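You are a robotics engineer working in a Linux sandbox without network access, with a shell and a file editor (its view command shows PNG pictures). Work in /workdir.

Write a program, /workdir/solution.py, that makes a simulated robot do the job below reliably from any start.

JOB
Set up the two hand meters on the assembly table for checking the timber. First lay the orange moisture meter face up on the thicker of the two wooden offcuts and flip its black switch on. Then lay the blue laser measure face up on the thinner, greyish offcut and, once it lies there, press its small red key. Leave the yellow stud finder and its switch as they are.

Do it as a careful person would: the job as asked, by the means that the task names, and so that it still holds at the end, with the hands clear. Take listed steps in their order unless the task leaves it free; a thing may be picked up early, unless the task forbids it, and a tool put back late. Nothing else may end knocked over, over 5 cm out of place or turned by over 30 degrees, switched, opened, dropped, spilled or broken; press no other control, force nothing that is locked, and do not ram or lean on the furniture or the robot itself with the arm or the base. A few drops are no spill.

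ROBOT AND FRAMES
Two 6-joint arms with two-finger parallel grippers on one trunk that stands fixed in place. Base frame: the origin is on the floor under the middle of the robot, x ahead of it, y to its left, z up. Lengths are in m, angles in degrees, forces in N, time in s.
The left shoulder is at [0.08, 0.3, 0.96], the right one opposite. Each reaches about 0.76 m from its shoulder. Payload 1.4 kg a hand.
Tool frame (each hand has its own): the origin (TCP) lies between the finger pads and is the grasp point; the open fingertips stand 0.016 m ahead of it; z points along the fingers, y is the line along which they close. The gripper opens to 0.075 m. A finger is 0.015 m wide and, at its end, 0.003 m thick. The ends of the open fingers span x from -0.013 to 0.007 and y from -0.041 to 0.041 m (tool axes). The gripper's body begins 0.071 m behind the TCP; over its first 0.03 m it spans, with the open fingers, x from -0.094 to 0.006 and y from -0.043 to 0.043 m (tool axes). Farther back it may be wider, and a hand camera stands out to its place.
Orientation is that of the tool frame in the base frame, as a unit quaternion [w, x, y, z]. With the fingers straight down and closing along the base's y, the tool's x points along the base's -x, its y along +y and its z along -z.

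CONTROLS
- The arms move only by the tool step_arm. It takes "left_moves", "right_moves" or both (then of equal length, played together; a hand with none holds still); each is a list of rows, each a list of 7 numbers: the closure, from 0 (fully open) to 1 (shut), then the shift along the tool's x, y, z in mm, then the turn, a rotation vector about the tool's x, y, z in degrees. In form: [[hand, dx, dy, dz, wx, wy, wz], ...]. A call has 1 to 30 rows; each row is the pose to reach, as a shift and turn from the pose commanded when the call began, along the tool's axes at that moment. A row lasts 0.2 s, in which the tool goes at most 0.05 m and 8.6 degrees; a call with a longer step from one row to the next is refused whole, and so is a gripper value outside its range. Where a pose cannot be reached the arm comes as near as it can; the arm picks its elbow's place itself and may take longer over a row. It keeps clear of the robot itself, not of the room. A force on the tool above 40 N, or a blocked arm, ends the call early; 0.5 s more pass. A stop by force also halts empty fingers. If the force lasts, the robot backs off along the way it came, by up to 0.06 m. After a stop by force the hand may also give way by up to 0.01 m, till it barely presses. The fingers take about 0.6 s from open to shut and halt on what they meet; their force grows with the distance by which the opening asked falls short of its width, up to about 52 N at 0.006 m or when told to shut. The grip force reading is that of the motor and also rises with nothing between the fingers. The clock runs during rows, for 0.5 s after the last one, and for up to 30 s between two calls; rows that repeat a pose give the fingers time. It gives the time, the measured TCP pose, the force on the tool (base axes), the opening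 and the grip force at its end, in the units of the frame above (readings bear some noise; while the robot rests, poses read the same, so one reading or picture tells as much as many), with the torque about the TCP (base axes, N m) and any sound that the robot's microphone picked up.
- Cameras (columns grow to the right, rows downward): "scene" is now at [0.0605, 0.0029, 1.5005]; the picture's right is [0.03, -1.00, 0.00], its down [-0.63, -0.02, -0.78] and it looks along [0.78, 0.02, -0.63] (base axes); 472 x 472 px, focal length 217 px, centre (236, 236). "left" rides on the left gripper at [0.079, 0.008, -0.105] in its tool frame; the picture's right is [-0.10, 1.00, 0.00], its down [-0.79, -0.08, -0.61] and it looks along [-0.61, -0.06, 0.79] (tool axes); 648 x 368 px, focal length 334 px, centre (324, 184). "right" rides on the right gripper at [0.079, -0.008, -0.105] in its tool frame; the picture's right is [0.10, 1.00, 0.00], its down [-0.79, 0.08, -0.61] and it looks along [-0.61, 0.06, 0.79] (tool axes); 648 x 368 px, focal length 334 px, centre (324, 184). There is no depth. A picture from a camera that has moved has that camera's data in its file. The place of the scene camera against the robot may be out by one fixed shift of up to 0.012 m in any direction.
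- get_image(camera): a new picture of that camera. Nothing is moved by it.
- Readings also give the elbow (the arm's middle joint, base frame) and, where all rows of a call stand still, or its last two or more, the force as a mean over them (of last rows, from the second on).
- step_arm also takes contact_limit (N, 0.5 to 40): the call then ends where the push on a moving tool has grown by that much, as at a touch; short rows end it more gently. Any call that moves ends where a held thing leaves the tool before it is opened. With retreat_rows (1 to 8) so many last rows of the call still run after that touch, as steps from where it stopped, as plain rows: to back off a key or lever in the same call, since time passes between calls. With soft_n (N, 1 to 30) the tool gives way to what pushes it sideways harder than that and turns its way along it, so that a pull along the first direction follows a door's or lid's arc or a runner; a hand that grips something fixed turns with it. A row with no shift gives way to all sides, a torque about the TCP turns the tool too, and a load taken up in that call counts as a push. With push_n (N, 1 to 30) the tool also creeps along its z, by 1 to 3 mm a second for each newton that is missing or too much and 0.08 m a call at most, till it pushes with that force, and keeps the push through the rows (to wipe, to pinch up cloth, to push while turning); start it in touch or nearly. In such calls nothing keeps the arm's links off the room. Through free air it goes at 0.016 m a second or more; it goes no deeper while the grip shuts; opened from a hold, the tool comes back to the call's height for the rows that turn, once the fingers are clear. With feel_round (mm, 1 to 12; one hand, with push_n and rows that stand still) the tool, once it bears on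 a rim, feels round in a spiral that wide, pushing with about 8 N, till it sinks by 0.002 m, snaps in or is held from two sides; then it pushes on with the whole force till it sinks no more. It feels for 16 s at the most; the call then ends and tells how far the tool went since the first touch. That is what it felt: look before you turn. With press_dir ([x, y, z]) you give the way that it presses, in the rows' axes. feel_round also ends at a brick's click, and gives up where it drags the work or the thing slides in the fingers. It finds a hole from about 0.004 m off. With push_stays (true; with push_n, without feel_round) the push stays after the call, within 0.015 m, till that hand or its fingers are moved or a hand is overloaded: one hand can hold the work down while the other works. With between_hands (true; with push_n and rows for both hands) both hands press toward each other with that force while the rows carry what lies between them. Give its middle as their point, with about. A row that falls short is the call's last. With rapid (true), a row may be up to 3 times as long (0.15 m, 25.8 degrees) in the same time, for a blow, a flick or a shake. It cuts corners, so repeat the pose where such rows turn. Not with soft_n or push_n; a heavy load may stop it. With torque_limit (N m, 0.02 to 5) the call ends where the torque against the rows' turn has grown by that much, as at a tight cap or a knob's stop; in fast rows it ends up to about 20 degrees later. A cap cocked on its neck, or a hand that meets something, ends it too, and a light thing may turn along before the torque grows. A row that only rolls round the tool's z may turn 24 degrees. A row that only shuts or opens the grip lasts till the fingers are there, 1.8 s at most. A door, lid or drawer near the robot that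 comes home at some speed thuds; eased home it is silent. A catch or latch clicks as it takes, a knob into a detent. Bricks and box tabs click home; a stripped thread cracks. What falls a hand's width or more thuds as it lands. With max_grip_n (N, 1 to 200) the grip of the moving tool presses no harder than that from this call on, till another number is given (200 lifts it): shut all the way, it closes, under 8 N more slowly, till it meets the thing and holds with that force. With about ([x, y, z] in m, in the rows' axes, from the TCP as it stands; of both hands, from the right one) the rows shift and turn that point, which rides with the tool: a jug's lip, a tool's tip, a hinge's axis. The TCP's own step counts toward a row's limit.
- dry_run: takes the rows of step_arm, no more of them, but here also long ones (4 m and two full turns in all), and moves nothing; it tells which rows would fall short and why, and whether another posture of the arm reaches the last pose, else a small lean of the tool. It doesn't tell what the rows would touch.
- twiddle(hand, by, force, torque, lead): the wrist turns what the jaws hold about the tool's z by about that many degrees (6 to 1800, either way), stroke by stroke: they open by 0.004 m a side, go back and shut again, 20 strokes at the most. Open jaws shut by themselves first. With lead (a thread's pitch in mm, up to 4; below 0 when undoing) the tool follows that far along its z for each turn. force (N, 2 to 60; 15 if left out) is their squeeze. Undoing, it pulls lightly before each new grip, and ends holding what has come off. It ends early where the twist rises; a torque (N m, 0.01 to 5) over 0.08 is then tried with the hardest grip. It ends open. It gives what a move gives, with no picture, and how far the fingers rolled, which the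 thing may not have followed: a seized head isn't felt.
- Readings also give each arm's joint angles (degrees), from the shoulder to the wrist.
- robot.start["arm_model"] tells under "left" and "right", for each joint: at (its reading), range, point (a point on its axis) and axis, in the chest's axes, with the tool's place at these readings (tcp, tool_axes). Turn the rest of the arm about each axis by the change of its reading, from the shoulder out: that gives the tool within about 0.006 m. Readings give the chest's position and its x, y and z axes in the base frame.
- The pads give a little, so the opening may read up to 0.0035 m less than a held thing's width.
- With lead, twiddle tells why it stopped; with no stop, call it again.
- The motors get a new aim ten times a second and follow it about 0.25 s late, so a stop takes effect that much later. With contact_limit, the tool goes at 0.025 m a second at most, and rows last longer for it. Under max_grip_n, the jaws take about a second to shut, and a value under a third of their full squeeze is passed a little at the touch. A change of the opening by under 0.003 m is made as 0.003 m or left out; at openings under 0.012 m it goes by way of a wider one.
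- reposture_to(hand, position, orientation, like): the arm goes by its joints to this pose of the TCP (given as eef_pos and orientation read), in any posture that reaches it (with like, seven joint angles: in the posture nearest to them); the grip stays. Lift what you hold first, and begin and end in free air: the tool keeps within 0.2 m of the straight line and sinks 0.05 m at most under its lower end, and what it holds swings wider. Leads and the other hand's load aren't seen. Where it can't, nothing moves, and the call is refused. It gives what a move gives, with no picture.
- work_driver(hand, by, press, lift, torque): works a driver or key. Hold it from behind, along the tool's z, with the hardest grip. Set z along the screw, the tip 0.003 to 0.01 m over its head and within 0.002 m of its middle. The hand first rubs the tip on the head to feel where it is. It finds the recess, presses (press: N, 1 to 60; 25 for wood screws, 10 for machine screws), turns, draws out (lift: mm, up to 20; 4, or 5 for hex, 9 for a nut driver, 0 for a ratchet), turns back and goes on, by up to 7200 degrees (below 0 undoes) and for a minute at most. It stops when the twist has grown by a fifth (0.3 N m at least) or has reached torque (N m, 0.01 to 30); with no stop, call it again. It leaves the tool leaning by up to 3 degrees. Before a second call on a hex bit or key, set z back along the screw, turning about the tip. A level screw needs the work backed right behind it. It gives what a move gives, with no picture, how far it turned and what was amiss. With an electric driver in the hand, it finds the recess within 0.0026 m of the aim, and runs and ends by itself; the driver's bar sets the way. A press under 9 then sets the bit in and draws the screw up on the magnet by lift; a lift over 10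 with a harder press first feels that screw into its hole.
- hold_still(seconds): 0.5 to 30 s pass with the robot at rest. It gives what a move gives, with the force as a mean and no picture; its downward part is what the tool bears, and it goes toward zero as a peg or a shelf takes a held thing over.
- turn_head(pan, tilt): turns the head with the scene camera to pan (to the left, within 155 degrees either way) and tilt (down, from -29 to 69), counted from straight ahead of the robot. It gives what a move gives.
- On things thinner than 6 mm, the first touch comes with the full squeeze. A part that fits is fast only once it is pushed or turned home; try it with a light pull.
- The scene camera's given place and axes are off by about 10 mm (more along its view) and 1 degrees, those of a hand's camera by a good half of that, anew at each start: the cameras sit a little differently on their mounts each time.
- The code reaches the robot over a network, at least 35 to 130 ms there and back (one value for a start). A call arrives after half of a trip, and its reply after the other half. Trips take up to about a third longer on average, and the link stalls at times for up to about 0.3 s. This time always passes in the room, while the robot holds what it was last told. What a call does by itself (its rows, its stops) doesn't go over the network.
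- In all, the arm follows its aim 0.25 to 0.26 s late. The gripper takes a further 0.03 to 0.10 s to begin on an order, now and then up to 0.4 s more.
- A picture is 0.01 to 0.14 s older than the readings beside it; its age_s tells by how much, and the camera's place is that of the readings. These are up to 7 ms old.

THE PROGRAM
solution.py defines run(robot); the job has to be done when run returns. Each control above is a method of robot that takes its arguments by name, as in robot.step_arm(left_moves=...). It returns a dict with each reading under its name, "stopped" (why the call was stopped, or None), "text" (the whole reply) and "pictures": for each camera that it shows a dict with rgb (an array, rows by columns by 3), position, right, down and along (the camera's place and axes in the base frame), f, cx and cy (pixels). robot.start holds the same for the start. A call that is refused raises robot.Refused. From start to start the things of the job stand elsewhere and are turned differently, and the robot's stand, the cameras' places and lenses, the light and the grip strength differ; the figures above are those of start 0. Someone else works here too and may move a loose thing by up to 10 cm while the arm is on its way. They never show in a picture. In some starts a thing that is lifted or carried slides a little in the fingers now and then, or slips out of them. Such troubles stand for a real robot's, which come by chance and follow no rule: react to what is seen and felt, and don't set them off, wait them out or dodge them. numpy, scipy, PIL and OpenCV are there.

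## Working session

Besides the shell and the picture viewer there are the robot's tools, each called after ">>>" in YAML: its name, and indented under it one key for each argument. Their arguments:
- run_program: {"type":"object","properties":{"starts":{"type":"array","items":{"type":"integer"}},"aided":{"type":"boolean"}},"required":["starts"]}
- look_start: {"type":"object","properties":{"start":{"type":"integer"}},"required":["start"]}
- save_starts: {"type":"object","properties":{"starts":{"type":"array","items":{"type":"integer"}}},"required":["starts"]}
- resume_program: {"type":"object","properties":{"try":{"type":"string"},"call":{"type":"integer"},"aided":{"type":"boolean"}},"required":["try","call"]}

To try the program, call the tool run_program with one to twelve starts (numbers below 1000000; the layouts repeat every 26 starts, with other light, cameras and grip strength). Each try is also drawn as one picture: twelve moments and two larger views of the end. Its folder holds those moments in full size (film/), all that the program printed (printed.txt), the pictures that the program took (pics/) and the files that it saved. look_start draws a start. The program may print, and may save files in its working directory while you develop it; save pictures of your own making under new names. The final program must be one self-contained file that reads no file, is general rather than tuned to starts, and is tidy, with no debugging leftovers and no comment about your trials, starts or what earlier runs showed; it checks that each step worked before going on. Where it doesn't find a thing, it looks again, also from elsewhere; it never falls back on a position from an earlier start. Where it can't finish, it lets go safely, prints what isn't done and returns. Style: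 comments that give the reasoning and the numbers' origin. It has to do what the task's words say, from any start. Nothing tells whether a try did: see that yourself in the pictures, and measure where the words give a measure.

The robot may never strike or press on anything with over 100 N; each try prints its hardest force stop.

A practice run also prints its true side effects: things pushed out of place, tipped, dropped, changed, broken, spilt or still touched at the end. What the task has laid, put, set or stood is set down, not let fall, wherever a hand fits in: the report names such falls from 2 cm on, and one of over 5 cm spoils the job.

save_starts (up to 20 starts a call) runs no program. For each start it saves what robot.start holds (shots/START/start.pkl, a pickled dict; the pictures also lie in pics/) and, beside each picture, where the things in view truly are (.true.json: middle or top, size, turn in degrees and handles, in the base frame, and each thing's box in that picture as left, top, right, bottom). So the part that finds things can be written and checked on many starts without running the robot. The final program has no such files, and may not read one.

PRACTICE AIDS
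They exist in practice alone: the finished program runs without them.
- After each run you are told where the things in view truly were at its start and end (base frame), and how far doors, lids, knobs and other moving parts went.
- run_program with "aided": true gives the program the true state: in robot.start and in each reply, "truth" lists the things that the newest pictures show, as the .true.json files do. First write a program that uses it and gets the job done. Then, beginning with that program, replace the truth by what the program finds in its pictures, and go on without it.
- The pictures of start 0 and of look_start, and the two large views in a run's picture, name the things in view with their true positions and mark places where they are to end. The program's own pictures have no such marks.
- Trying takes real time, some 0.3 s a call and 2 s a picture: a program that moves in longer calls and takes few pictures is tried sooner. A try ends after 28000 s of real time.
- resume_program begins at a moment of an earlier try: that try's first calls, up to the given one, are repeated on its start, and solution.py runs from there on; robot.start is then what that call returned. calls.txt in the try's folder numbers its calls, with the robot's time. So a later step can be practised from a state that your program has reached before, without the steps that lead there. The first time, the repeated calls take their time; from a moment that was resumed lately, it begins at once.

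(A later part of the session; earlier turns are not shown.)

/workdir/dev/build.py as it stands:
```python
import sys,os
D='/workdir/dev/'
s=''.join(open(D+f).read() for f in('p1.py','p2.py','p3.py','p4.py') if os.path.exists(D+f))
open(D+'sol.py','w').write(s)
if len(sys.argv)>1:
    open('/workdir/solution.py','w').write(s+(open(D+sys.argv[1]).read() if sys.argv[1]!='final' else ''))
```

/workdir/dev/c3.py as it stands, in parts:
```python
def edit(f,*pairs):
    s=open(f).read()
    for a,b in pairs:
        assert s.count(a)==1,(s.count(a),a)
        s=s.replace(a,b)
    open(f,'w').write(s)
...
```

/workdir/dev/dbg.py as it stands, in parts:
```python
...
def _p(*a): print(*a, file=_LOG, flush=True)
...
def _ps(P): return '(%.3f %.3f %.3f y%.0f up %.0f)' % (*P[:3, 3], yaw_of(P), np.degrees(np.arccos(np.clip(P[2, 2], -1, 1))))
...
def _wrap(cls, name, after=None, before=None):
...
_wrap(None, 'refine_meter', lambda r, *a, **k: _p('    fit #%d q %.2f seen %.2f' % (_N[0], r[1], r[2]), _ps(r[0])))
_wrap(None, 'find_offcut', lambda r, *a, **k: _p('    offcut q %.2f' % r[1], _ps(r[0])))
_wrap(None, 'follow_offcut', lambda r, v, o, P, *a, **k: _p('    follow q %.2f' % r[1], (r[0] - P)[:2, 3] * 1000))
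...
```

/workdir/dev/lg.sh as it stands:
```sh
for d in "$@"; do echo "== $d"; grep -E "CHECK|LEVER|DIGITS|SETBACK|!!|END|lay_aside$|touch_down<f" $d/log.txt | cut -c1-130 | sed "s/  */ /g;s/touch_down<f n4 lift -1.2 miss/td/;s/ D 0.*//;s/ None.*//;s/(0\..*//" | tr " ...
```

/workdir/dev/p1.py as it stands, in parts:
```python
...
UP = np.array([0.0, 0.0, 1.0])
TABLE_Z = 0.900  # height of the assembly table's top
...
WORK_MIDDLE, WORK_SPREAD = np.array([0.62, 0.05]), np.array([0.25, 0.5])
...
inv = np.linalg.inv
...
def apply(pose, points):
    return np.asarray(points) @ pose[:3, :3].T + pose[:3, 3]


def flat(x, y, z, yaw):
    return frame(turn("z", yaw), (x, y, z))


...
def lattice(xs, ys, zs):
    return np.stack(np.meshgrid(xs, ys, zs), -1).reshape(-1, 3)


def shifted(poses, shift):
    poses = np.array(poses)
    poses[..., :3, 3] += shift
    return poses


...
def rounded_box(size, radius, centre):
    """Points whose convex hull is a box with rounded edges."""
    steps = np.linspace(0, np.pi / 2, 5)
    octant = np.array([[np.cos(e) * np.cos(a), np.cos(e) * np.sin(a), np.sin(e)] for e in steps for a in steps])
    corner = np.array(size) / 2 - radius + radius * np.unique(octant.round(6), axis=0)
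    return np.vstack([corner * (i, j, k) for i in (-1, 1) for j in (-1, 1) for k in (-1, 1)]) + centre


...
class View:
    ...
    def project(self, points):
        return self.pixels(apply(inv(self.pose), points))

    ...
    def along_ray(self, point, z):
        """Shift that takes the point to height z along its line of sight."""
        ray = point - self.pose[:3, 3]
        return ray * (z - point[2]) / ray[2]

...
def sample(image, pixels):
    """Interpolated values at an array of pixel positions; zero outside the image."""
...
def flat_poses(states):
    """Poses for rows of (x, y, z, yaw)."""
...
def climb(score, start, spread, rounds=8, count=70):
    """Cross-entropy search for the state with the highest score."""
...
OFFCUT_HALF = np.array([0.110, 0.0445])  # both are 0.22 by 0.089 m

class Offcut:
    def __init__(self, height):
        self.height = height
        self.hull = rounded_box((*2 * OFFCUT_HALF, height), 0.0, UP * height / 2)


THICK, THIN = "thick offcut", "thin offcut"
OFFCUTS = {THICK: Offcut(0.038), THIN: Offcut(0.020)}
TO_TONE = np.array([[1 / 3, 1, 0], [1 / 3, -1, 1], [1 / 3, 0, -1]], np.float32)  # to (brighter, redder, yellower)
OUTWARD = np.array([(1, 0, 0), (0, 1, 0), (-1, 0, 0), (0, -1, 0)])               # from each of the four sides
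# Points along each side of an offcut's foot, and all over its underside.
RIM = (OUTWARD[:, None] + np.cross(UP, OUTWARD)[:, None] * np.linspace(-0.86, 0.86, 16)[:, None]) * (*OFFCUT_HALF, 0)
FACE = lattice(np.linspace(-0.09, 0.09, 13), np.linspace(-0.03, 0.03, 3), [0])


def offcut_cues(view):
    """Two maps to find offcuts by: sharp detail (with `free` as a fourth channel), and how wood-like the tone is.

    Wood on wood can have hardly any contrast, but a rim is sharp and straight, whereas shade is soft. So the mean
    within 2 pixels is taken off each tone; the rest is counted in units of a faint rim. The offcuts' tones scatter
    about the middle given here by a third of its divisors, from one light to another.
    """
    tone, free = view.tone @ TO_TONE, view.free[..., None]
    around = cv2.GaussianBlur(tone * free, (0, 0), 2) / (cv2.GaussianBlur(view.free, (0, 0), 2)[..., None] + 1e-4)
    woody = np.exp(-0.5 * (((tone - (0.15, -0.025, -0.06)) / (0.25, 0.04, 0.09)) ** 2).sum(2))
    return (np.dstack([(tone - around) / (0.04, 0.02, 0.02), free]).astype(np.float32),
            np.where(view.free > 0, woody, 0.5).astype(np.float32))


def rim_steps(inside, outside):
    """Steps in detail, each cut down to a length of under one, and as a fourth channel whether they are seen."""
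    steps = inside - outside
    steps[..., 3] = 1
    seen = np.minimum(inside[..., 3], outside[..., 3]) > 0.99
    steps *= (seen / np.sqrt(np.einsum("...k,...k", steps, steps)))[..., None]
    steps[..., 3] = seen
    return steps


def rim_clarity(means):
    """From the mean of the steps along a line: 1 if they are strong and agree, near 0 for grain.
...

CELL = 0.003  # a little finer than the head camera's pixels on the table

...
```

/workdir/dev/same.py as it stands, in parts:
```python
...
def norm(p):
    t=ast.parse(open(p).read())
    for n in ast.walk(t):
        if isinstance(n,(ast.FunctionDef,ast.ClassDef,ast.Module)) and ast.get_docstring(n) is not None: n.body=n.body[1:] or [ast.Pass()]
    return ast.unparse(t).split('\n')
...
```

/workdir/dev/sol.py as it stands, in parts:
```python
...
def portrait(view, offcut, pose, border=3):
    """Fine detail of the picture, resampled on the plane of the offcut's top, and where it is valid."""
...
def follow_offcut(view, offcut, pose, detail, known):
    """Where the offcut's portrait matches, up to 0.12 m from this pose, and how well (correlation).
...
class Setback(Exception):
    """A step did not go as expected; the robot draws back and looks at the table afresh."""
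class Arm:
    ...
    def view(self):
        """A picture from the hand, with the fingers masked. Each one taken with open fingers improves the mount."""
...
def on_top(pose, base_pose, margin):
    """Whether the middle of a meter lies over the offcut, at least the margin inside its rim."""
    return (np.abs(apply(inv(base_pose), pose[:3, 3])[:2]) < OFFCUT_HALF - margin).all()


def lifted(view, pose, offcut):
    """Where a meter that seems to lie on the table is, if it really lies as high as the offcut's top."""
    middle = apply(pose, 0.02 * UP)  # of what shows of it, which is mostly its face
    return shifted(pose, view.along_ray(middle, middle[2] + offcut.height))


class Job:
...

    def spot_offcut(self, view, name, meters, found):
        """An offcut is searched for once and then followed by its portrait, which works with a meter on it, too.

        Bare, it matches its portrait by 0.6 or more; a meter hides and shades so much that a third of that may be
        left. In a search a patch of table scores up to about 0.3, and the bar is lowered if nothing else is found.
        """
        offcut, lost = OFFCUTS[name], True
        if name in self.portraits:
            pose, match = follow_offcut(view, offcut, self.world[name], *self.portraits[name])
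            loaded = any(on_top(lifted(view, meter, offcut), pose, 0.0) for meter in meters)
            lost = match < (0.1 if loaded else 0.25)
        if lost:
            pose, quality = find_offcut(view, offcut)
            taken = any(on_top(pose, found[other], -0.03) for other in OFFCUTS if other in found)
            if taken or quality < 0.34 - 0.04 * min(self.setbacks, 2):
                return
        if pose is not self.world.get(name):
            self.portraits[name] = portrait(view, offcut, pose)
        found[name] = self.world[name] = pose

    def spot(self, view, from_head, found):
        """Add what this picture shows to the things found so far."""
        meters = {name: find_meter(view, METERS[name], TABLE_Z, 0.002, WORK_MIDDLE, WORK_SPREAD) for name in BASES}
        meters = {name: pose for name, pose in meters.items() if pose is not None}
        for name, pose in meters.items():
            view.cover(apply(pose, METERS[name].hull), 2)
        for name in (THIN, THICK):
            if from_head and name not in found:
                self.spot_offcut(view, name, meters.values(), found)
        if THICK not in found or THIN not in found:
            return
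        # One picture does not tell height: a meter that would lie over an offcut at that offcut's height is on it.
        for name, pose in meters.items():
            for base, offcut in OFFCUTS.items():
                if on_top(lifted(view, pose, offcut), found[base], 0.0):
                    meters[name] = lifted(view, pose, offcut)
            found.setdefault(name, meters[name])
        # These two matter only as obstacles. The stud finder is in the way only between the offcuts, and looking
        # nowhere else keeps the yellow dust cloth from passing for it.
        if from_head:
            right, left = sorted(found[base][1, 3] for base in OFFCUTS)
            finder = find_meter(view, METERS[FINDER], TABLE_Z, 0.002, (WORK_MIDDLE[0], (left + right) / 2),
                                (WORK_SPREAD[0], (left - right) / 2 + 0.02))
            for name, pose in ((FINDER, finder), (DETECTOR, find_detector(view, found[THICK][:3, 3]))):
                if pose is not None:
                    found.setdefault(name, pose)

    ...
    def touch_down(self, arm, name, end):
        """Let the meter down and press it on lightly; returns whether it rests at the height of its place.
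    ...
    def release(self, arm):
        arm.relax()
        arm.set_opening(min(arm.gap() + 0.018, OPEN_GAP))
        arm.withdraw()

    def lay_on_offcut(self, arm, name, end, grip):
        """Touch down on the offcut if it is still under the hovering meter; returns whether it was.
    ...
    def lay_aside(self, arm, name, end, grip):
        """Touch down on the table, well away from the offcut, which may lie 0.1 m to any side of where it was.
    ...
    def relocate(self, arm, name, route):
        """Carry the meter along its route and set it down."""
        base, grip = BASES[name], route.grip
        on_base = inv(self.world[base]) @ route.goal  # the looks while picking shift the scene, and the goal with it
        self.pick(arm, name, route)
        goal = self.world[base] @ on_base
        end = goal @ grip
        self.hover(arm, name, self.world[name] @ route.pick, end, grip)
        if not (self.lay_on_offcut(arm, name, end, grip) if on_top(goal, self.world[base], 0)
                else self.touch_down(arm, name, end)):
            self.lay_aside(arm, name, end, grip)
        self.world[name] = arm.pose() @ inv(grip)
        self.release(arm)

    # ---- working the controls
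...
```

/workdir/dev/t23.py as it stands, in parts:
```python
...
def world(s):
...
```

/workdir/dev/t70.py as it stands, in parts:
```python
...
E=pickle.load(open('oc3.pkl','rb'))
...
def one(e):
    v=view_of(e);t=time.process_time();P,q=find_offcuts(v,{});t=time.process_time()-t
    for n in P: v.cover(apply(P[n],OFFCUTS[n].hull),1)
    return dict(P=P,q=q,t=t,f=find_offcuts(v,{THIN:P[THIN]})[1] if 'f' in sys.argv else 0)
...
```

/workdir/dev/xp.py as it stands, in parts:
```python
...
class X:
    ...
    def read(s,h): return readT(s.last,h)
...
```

```bash
cd /workdir/dev && cat > /tmp/e.py <<'E'
s=open('/workdir/dev/p1.py').read()
a=s.index('class Offcut:');b=s.index('CELL = 0.003')
new='''class Offcut:
    """An offcut's thickness and the usual tone of its top against the table's."""

    def __init__(self, height, tone):
        self.height, self.tone = height, np.array(tone)
        self.hull = rounded_box((*2 * OFFCUT_HALF, height), 0.0, UP * height / 2)


THICK, THIN = "thick offcut", "thin offcut"
OFFCUTS = {THICK: Offcut(0.038, (0.11, -0.013, -0.02)), THIN: Offcut(0.020, (0.21, -0.038, -0.115))}
TO_TONE = np.array([[1 / 3, 1, 0], [1 / 3, -1, 1], [1 / 3, 0, -1]], np.float32)  # log ratios: brighter, redder, yellower
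OUTWARD = np.array([(1, 0, 0), (0, 1, 0), (-1, 0, 0), (0, -1, 0)])               # from each of the four sides
# Points along each side of an offcut's foot, and all over its underside.
RIM = (OUTWARD[:, None] + np.cross(UP, OUTWARD)[:, None] * np.linspace(-0.86, 0.86, 16)[:, None]) * (*OFFCUT_HALF, 0)
FACE = lattice(np.linspace(-0.09, 0.09, 9), np.linspace(-0.025, 0.025, 3), [0])


def sample_on(view, image, states, points):
    """The image's values at points that ride on a thing, for each of its states (x, y, z, yaw)."""
    local = inv(view.pose) @ flat_poses(states)
    pixels = view.pixels(points.reshape(-1, 3) @ local[:, :3, :3].transpose(0, 2, 1) + local[:, None, :3, 3])
    return sample(image, pixels).reshape((len(states),) + points.shape[:-1] + image.shape[2:])


def sharp_detail(view):
    """Tones less their mean within 2 pixels, in units of a faint rim, and `free` as a fourth channel.

    Wood on wood can have hardly any contrast, but a rim is sharp and straight, whereas shade is soft.
    """
    tone, free = view.tone @ TO_TONE, view.free[..., None]
    around = cv2.GaussianBlur(tone * free, (0, 0), 2) / (cv2.GaussianBlur(view.free, (0, 0), 2)[..., None] + 1e-4)
    return np.dstack([(tone - around) / np.float32([0.04, 0.02, 0.02]), free])


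def rim_steps(inside, outside):
    """Steps in detail, each cut down to a length of under one, and as a fourth channel whether they are seen."""
    steps, seen = inside - outside, np.minimum(inside[..., 3], outside[..., 3]) > 0.99
    steps *= (seen / np.sqrt(1 + np.einsum("...k,...k", steps, steps)))[..., None]
    steps[..., 3] = seen
    return steps


def rim_clarity(means):
    """From the mean of the steps along a line, up to two fifths of it hidden: 1 if they agree, near 0 for grain."""
    return np.sqrt(np.einsum("...k,...k", means[..., :3], means[..., :3])) / means[..., 3].clip(0.6)


def offcut_seeds(view, detail):
    """The twelve likeliest rectangles of an offcut's size, as (x, y, z, yaw) of a top halfway between the two heights.

    They have four clear sides, no lines within and a tone somewhere near the offcuts'. Sides add up by their roots, so
    that four faint ones beat one or two stark ones. The picture is resampled from straight above and turned in steps
    of 4 degrees, so that the sides run along rows and columns.
    """
    cell, tries = 0.004, []
    half = np.round(OFFCUT_HALF / cell).astype(int)
    off_tone = (view.tone @ TO_TONE - (OFFCUTS[THICK].tone + OFFCUTS[THIN].tone) / 2) / (0.25, 0.04, 0.09)
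    woody = np.where(view.free > 0, np.exp(-0.5 * (off_tone ** 2).sum(2)), 0.5).astype(np.float32)
    lens = np.array([[view.f, 0, view.centre[0]], [0, view.f, view.centre[1]], [0, 0, 1]])
    for yaw in range(0, 180, 4):
        pose = flat(*WORK_MIDDLE, TABLE_Z + 0.03, yaw)
        reach = np.abs(pose[:2, :2].T) @ WORK_SPREAD + OFFCUT_HALF - 0.04
        grid = pose @ np.array([[cell, 0, -reach[0]], [0, cell, -reach[1]], [0, 0, 0], [0, 0, 1]])
        fine, wood = (cv2.warpPerspective(image, lens @ (inv(view.pose) @ grid)[:3], (2 * reach / cell).astype(int),
                                          flags=cv2.INTER_LINEAR | cv2.WARP_INVERSE_MAP) for image in (detail, woody))
        sides, within = 0.0, 0.0
        for axis, along in enumerate(np.eye(2, dtype=int)):
            steps = rim_steps(np.roll(fine, 1, axis), np.roll(fine, -1, axis))
            clarity = rim_clarity(cv2.blur(steps, 1 + along * (2 * half - 4)))
            sides += sum(np.roll(np.sqrt(clarity), side * half[1 - axis], axis) for side in (-1, 1)) / 4
            within += cv2.blur(clarity, 1 + (1 - along) * (2 * half - 8)) / 2
        scores = sides ** 2 - 0.5 * within + 0.5 * cv2.blur(wood, 2 * half - 3)
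        rows, columns = np.nonzero(scores == cv2.dilate(scores, np.ones((5, 5))))
        spots = np.c_[columns, rows, np.ones(len(rows))] @ grid[:3].T
        peaks = scores[rows, columns] * (np.abs(spots[:, :2] - WORK_MIDDLE) < WORK_SPREAD - 0.05).all(1)
        tries += [(peaks[k], np.r_[spots[k], yaw]) for k in np.argsort(-peaks)[:12]]
    seeds = []
    for _, seed in sorted(tries, key=lambda entry: -entry[0]):  # three at most on one thing, or a stark one has them all
        apart = np.array([np.linalg.norm(seed[:2] - other[:2]) for other in seeds])
        if (apart > 0.012).all() and (apart < 0.1).sum() < 3:
            seeds.append(seed)
    return seeds[:12]


def edge_score(view, detail, offcut, states):
    """For each state, how clearly the edges of the offcut's top and foot show (up to 1).

    A side's foot counts where that side is seen, fully from two pixels (0.008 m) on. That keeps the near end's foot
    from passing for its top edge.
    """
    across = 0.004 * OUTWARD[:, None]
    upper, lower = (np.sqrt(rim_clarity(rim_steps(*(sample_on(view, detail, states, rim + way * across)
                                                    for way in (-1, 1))).mean(2)))
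                    for rim in (RIM + offcut.height * UP, RIM))
    eye = (inv(flat_poses(states)) @ view.pose)[:, :3, 3]
    shown = (eye @ OUTWARD.T - np.abs(OUTWARD[:, :2]) @ OFFCUT_HALF) / eye[:, 2:] * offcut.height
    weights = 0.7 * (shown / 0.008).clip(0, 1)
    return ((upper.sum(1) + (weights * lower).sum(1)) / (4 + weights.sum(1))) ** 2


def top_score(view, offcut, states):
    """For each state, how well the top shows as one even tone that ends at the rim (up to 1).

    Samples just outside the rim are compared with the top's own tone rather than with a fixed one. The divisors are
    the spreads of tone that light and grain give.
    """
    outward = np.broadcast_to(OUTWARD[:, None], RIM.shape)
    rim, outward = (np.vstack([*points[::2, 1::3], *points[1::2, ::2]]) for points in (RIM, outward))
    points, n = np.vstack([rim + 0.005 * outward, rim - 0.005 * outward, FACE[::2]]) + offcut.height * UP, len(rim)
    tone, seen = sample_on(view, view.tone, states, points) @ TO_TONE, sample_on(view, view.free, states, points) > 0.99
    weight = seen[:, n:] * np.exp(-0.5 * (((tone[:, n:] - offcut.tone) / (0.15, 0.03, 0.04)) ** 2).sum(2)) + 1e-9
    own = (tone[:, n:] * weight[..., None]).sum(1) / weight.sum(1, keepdims=True)
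    apart = (((tone - own[:, None]) / (0.07, 0.025, 0.03)) ** 2).sum(2)
    unlike = apart / (1 + apart)
    both = seen[:, :n] & seen[:, n:2 * n]
    edge = (both * (unlike[:, :n] - unlike[:, n:2 * n])).sum(1) / np.maximum(both.sum(1), 0.4 * n)
    patchy = (seen * unlike)[:, n:].sum(1) / np.maximum(seen[:, n:].sum(1), 1)
    off_tone = (((own - offcut.tone) / (0.12, 0.03, 0.035)) ** 2).sum(1)
    return edge - 0.4 * patchy - 0.5 * off_tone / (3 + off_tone)


def fit_offcut(view, detail, offcut, seed):
    """Score and pose of the offcut near a seed. The height is left a little free, as the camera's is out too."""
    def score(states):
        return edge_score(view, detail, offcut, states) + 0.5 * top_score(view, offcut, states) \\
            - 0.02 * ((states[:, 2] - TABLE_Z) / 0.004) ** 2

    x, y, _ = seed[:3] + view.along_ray(seed[:3], TABLE_Z + offcut.height)
    state, quality = climb(score, (x, y, TABLE_Z, seed[3]), [0.004, 0.004, 0.003, 1.5], rounds=6)
    return quality, shifted(flat(*state), view.along_ray(state[:3], TABLE_Z))


def find_offcuts(view, known):
    """Poses of both offcuts, of which one may be known already, and the score of the less certain one.

    Light can shift their tones against the table's by as much as they differ, so they are told apart against each
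    other: in any one picture the thick one is yellower than the thin, greyish one by about 0.1.
    """
    detail, options = sharp_detail(view), []
    seeds = offcut_seeds(view, detail)
    for name, offcut in OFFCUTS.items():
        fits = [(1.5, known[name])] if name in known else [fit_offcut(view, detail, offcut, seed) for seed in seeds]
        tones = [sample(view.tone, view.project(apply(pose, FACE + offcut.height * UP))) @ TO_TONE for _, pose in fits]
        options.append([(*fit, np.median(tone[:, 2])) for fit, tone in zip(fits, tones)])
    pairs = [(a + b + 0.2 * np.tanh((yellow - grey) / 0.05), {THICK: thick, THIN: thin}, min(a, b))
             for a, thick, yellow in options[0] for b, thin, grey in options[1]
             if np.linalg.norm((thick - thin)[:2, 3]) > OFFCUT_HALF[0]]  # any nearer, and both fits are of one thing
    return max(pairs, key=lambda pair: pair[0], default=(0, known, 0))[1:]


'''
open('/workdir/dev/p1.py','w').write(s[:a]+new+s[b:])
E
python3 /tmp/e.py && python3 build.py && export OMP_NUM_THREADS=1; python3 -c "
from t70 import *
print(one(E[100]))" | tail -2 | cut -c1-200; (python3 t70.py f > t70.txt 2>&1 &); sleep 5; for i in $(seq 108); do pgrep -f "t70.py" >/dev/null || break; sleep 5; done; cat t70.txt
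```

```text
       [ 0.   ,  0.   ,  1.   ,  0.9  ],
       [ 0.   ,  0.   ,  0.   ,  1.   ]])}, 'q': np.float64(1.117352420957314), 't': 3.068550859, 'f': 0}
```

```bash
cd /workdir/dev; for i in $(seq 112); do pgrep -f "t70.py" >/dev/null || break; sleep 5; done; cat t70.txt
```

```text
184 cpu 2.8831294005000103
s 73 q [0.555 0.689 0.74  0.939] ['s1016', 's265', 's1085'] false [0.451 0.548 0.723]
   thick offcut [4.986 4.667 0.835] [('s1019', [20.0, -8.0, 1.0], 0.72), ('s12', [-36.0, 1.0, -2.0], 0.78)]
   thin offcut [6.117 4.164 1.2  ] []
r 75 q [0.759 0.802 0.86  1.052] ['r269_010', 'r265_013', 'r213_007'] false [0.462 0.562 0.615]
   thick offcut [4.503 4.894 0.805] [('r269_010', [19.0, -7.0, 0.0], 0.76)]
   thin offcut [6.145 5.562 0.939] [('r269_007', [-9.0, -16.0, 2.0], 0.81), ('r253_007', [18.0, 10.0, 1.0], 0.91)]
e 36 q [0.345 0.357 0.457 0.628] ['e246', 'e265', 'e253'] false [0.492 0.556 0.735]
   thick offcut [15.332 12.991  1.31 ] [('e268', [-53.0, 456.0, -89.0], 0.45), ('e265', [-10.0, -475.0, -77.0], 0.36), ('e260', [-139.0, 221.0, 90.0], 0.51), ('e259', [198.0, 158.0, 88.0], 0.46), ('e256', [226.0, 173.0, 90.0], 0.47), ('e253', [78.0, 151.0, -88.0], 0.4), ('e246', [-91.0, 112.0, 0.0], 0.35), ('e245', [-296.0, -484.0, 83.0], 0.48), ('e242', [48.0, 7.0, -0.0], 0.59)]
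   thin offcut [12.447 14.181  1.488] []
```

```bash
cd /workdir/dev && cat > /tmp/e.py <<'E'
import sys; sys.path.insert(0,'/workdir/dev')
from c3 import edit
s=open('p4.py').read()
a=s.index('    def spot_offcut(');b=s.index('    def spot(self')
s=s[:a]+'''    def spot_offcuts(self, view, meters):
        """The offcuts' poses, or nothing unless both are seen.

        They are searched for once and then followed by their portraits, which works with a meter on top, too. Bare, an
        offcut matches its portrait by 0.6 or more; a meter hides and shades so much that a third of that may be left.
        In a search an offcut scores 0.75 or more and a patch of table up to 0.6; the bar drops if nothing is found.
        """
        poses = {}
        for name, (detail, seen) in self.portraits.items():
            pose, match = follow_offcut(view, OFFCUTS[name], self.world[name], detail, seen)
            loaded = any(on_top(lifted(view, meter, OFFCUTS[name]), pose, 0.0) for meter in meters)
            if match > (0.1 if loaded else 0.25):
                poses[name] = pose
        if len(poses) < len(OFFCUTS):
            poses, quality = find_offcuts(view, poses)
            if quality < 0.68 - 0.05 * min(self.setbacks, 3):
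                return {}
        for name, pose in poses.items():
            if pose is not self.world.get(name):
                self.world[name], self.portraits[name] = pose, portrait(view, OFFCUTS[name], pose)
        return poses

'''+s[b:]
open('p4.py','w').write(s)
edit('p4.py',
('''        for name in (THIN, THICK):
            if from_head and name not in found:
                self.spot_offcut(view, name, meters.values(), found)
        if THICK not in found or THIN not in found:
            return
''','''        if from_head and not found:
            found.update(self.spot_offcuts(view, meters.values()))
        if not found:
            return
'''),
('''        if not (self.lay_on_offcut(arm, name, end, grip) if on_top(goal, self.world[base], 0)
                else self.touch_down(arm, name, end)):
            self.lay_aside(arm, name, end, grip)
        self.world[name] = arm.pose() @ inv(grip)
        self.release(arm)
''','''        set_down = self.lay_on_offcut if on_top(goal, self.world[base], 0) else self.touch_down
        arrived = set_down(arm, name, end, grip)
'''))
E
sed -i 's/^(\x27\x27\x27        if not (self.lay_on_offcut.*/&/' /tmp/e.py && python3 - <<'E'
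s=open('/tmp/e.py').read()
s=s.replace("""        set_down = self.lay_on_offcut if on_top(goal, self.world[base], 0) else self.touch_down
        arrived = set_down(arm, name, end, grip)
""","""        arrived = (self.lay_on_offcut(arm, name, end, grip) if on_top(goal, self.world[base], 0)
                   else self.touch_down(arm, name, end))
        if not arrived:
            self.lay_aside(arm, name, end, grip)
        self.world[name] = arm.pose() @ inv(grip)
        self.release(arm)
        if not arrived:
            del self.portraits[base]  # it may be of a mere patch of table, so the offcut is searched for afresh
            raise Setback(f"the {name}'s place was not as it had been seen")
""")
open('/tmp/e.py','w').write(s)
E
python3 /tmp/e.py && python3 - <<'E'
s=open('/workdir/dev/dbg.py').read()
s=s.replace("""_wrap(None, 'find_offcut', lambda r, *a, **k: _p('    offcut q %.2f' % r[1], _ps(r[0])))""","""_wrap(None, 'find_offcuts', lambda r, *a, **k: _p('    OFFCUTS q %.2f' % r[1], *[_ps(P) for P in r[0].values()]))""")
open('/workdir/dev/dbg.py','w').write(s)
E
python3 build.py dbg.py && python3 -m py_compile /workdir/solution.py; awk 'length>122' sol.py; grep -n "portraits" p4.py; sed -i 's/CHECK|LEVER/OFFCUTS|CHECK|LEVER/' lg.sh; cat inj_tail.py | head -50
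```

```text
222:        self.world, self.portraits = {}, {}  # each thing's pose, and each offcut's portrait
255:        They are searched for once and then followed by their portraits, which works with a meter on top, too. Bare, an
260:        for name, (detail, seen) in self.portraits.items():
271:                self.world[name], self.portraits[name] = pose, portrait(view, OFFCUTS[name], pose)
449:        pose, _ = follow_offcut(self.scene_view(), OFFCUTS[base], self.world[base], *self.portraits[base])
479:            del self.portraits[base]  # it may be of a mere patch of table, so the offcut is searched for afresh

_DONE = set()
_lay = Job.lay_on_offcut
def _inj(self, arm, name, end, grip):
    if name in _DONE: return _lay(self, arm, name, end, grip)
    _DONE.add(name)
    seed = int(abs(self.robot.start['left_ft_force'][0]) * 10 + abs(self.robot.start['right_ft_force'][1]) * 100 + abs(end[0, 3]) * 1e5)
    rng = np.random.default_rng(seed); base = BASES[name]; B = self.world[base]
    kind = KINDS[name][seed % len(KINDS[name])]
    inward = B[:3, 1] * np.sign(B[1, 1]) * (1 if name == MOISTURE else -1)
    near = -B[:3, 0] * np.sign(B[0, 0])
    centre = (B[:3, 3] - (end @ inv(grip))[:3, 3]) * (1, 1, 0)
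    _p('INJECT', name, kind)
    if kind == 'belief':
        sh = inward * rng.uniform(.04, .08) + near * rng.uniform(0, .03)
        self.world[base] = shifted(B, sh); e2 = shifted(end, sh)
        arm.go(raised(e2, HEADROOM), step=.02, lift=METER_WEIGHT)
        return _lay(self, arm, name, e2, grip)
    if kind == 'edge': e2 = shifted(end, inward * rng.uniform(.05, .062))
    if kind == 'end': e2 = shifted(end, centre + near * rng.uniform(.118, .13))
    if kind == 'lean':
        M = end @ inv(grip); sh = inward * rng.uniform(.053, .066)
        e2 = min((shifted(M @ flat(0, 0, 0, a), sh) @ grip for a in (-90, -70, -50, 50, 70, 90)), key=lambda e: arm.strain(e).clip(max=99) + 50 * (clearance(e @ inv(grip), body_points(name), obstacles({k: shifted(v, .03 * UP) for k, v in self.world.items() if k not in (name, base)})) < .005))
        arm.go(shifted(e2, .025 * UP), step=.02, lift=METER_WEIGHT); arm.go(shifted(e2, .003 * UP), step=.005, lift=METER_WEIGHT)
    elif kind == 'roll':
        M = end @ inv(grip); e2 = None
        for s in (1, -1):
            e3 = shifted(M @ about(METERS[name].middle, turn('x', 62 * s)), inward * .11 + UP * (0.04 - OFFCUTS[base].height)) @ grip
            if e2 is None or arm.strain(e3) < arm.strain(e2): e2 = e3
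        arm.go(shifted(e2, .04 * UP), step=.02, lift=METER_WEIGHT); arm.go(e2, step=.01, lift=METER_WEIGHT)
    else: arm.go(shifted(e2, .012 * UP), step=.02, lift=METER_WEIGHT)
    arm.relax(); arm.set_opening(OPEN_GAP); arm.play([arm.aim] * 3)
    raise Setback('injected ' + kind)
Job.lay_on_offcut = _inj
```

```bash
cd /workdir/dev && ls && wc -l p1.py p2.py p3.py p4.py dbg.py build.py && cat build.py
```

```text
__pycache__
base0.py
build.py
c1.py
c2.py
c3.py
cams.pkl
cl.py
close.pkl
dbg.py
dbg2.py
fit0.py
hov.py
hv.py
inj.py
inj_tail.py
k0.py
k1.py
keep.pkl
kin.py
lg.sh
mont.py
mounts.pkl
mt.pkl
mt.py
mt1.pkl
mt2.pkl
oc.pkl
oc.py
oc1.pkl
oc2.pkl
oc3.pkl
oc4.pkl
old
p1.py
p2.py
p3.py
p4.py
rec.py
same.py
sol.py
t1.py
t10.py
t11.py
t12.py
t13.py
t14.py
t2.py
t20.py
t21.py
t22.py
t23.py
t24.py
t25.py
t3.py
t30.py
t31.py
t32.py
t33.py
t34.py
t35.py
t36.py
t37.py
t38.py
t39.py
t4.py
t40.py
t41.py
t42.py
t43.py
t44.py
t45.py
t46.py
t47.py
t48.py
t49.py
t5.py
t50.py
t51.py
t52.py
t53.py
t54.py
t55.py
t56.py
t57.py
t58.py
t59.py
t6.py
t60.py
t61.py
t61.txt
t62.py
t63.py
t64.py
t65.py
t66.py
t66.txt
t67.py
t68.py
t7.py
t7.txt
t70.py
t70.txt
t8.py
t9.py
tv.py
vision.py
xp.py
  811 p1.py
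   76 p2.py
  277 p3.py
  628 p4.py
   63 dbg.py
    6 build.py
 1861 total
import sys,os
D='/workdir/dev/'
s=''.join(open(D+f).read() for f in('p1.py','p2.py','p3.py','p4.py') if os.path.exists(D+f))
open(D+'sol.py','w').write(s)
if len(sys.argv)>1:
    open('/workdir/solution.py','w').write(s+(open(D+sys.argv[1]).read() if sys.argv[1]!='final' else ''))
```

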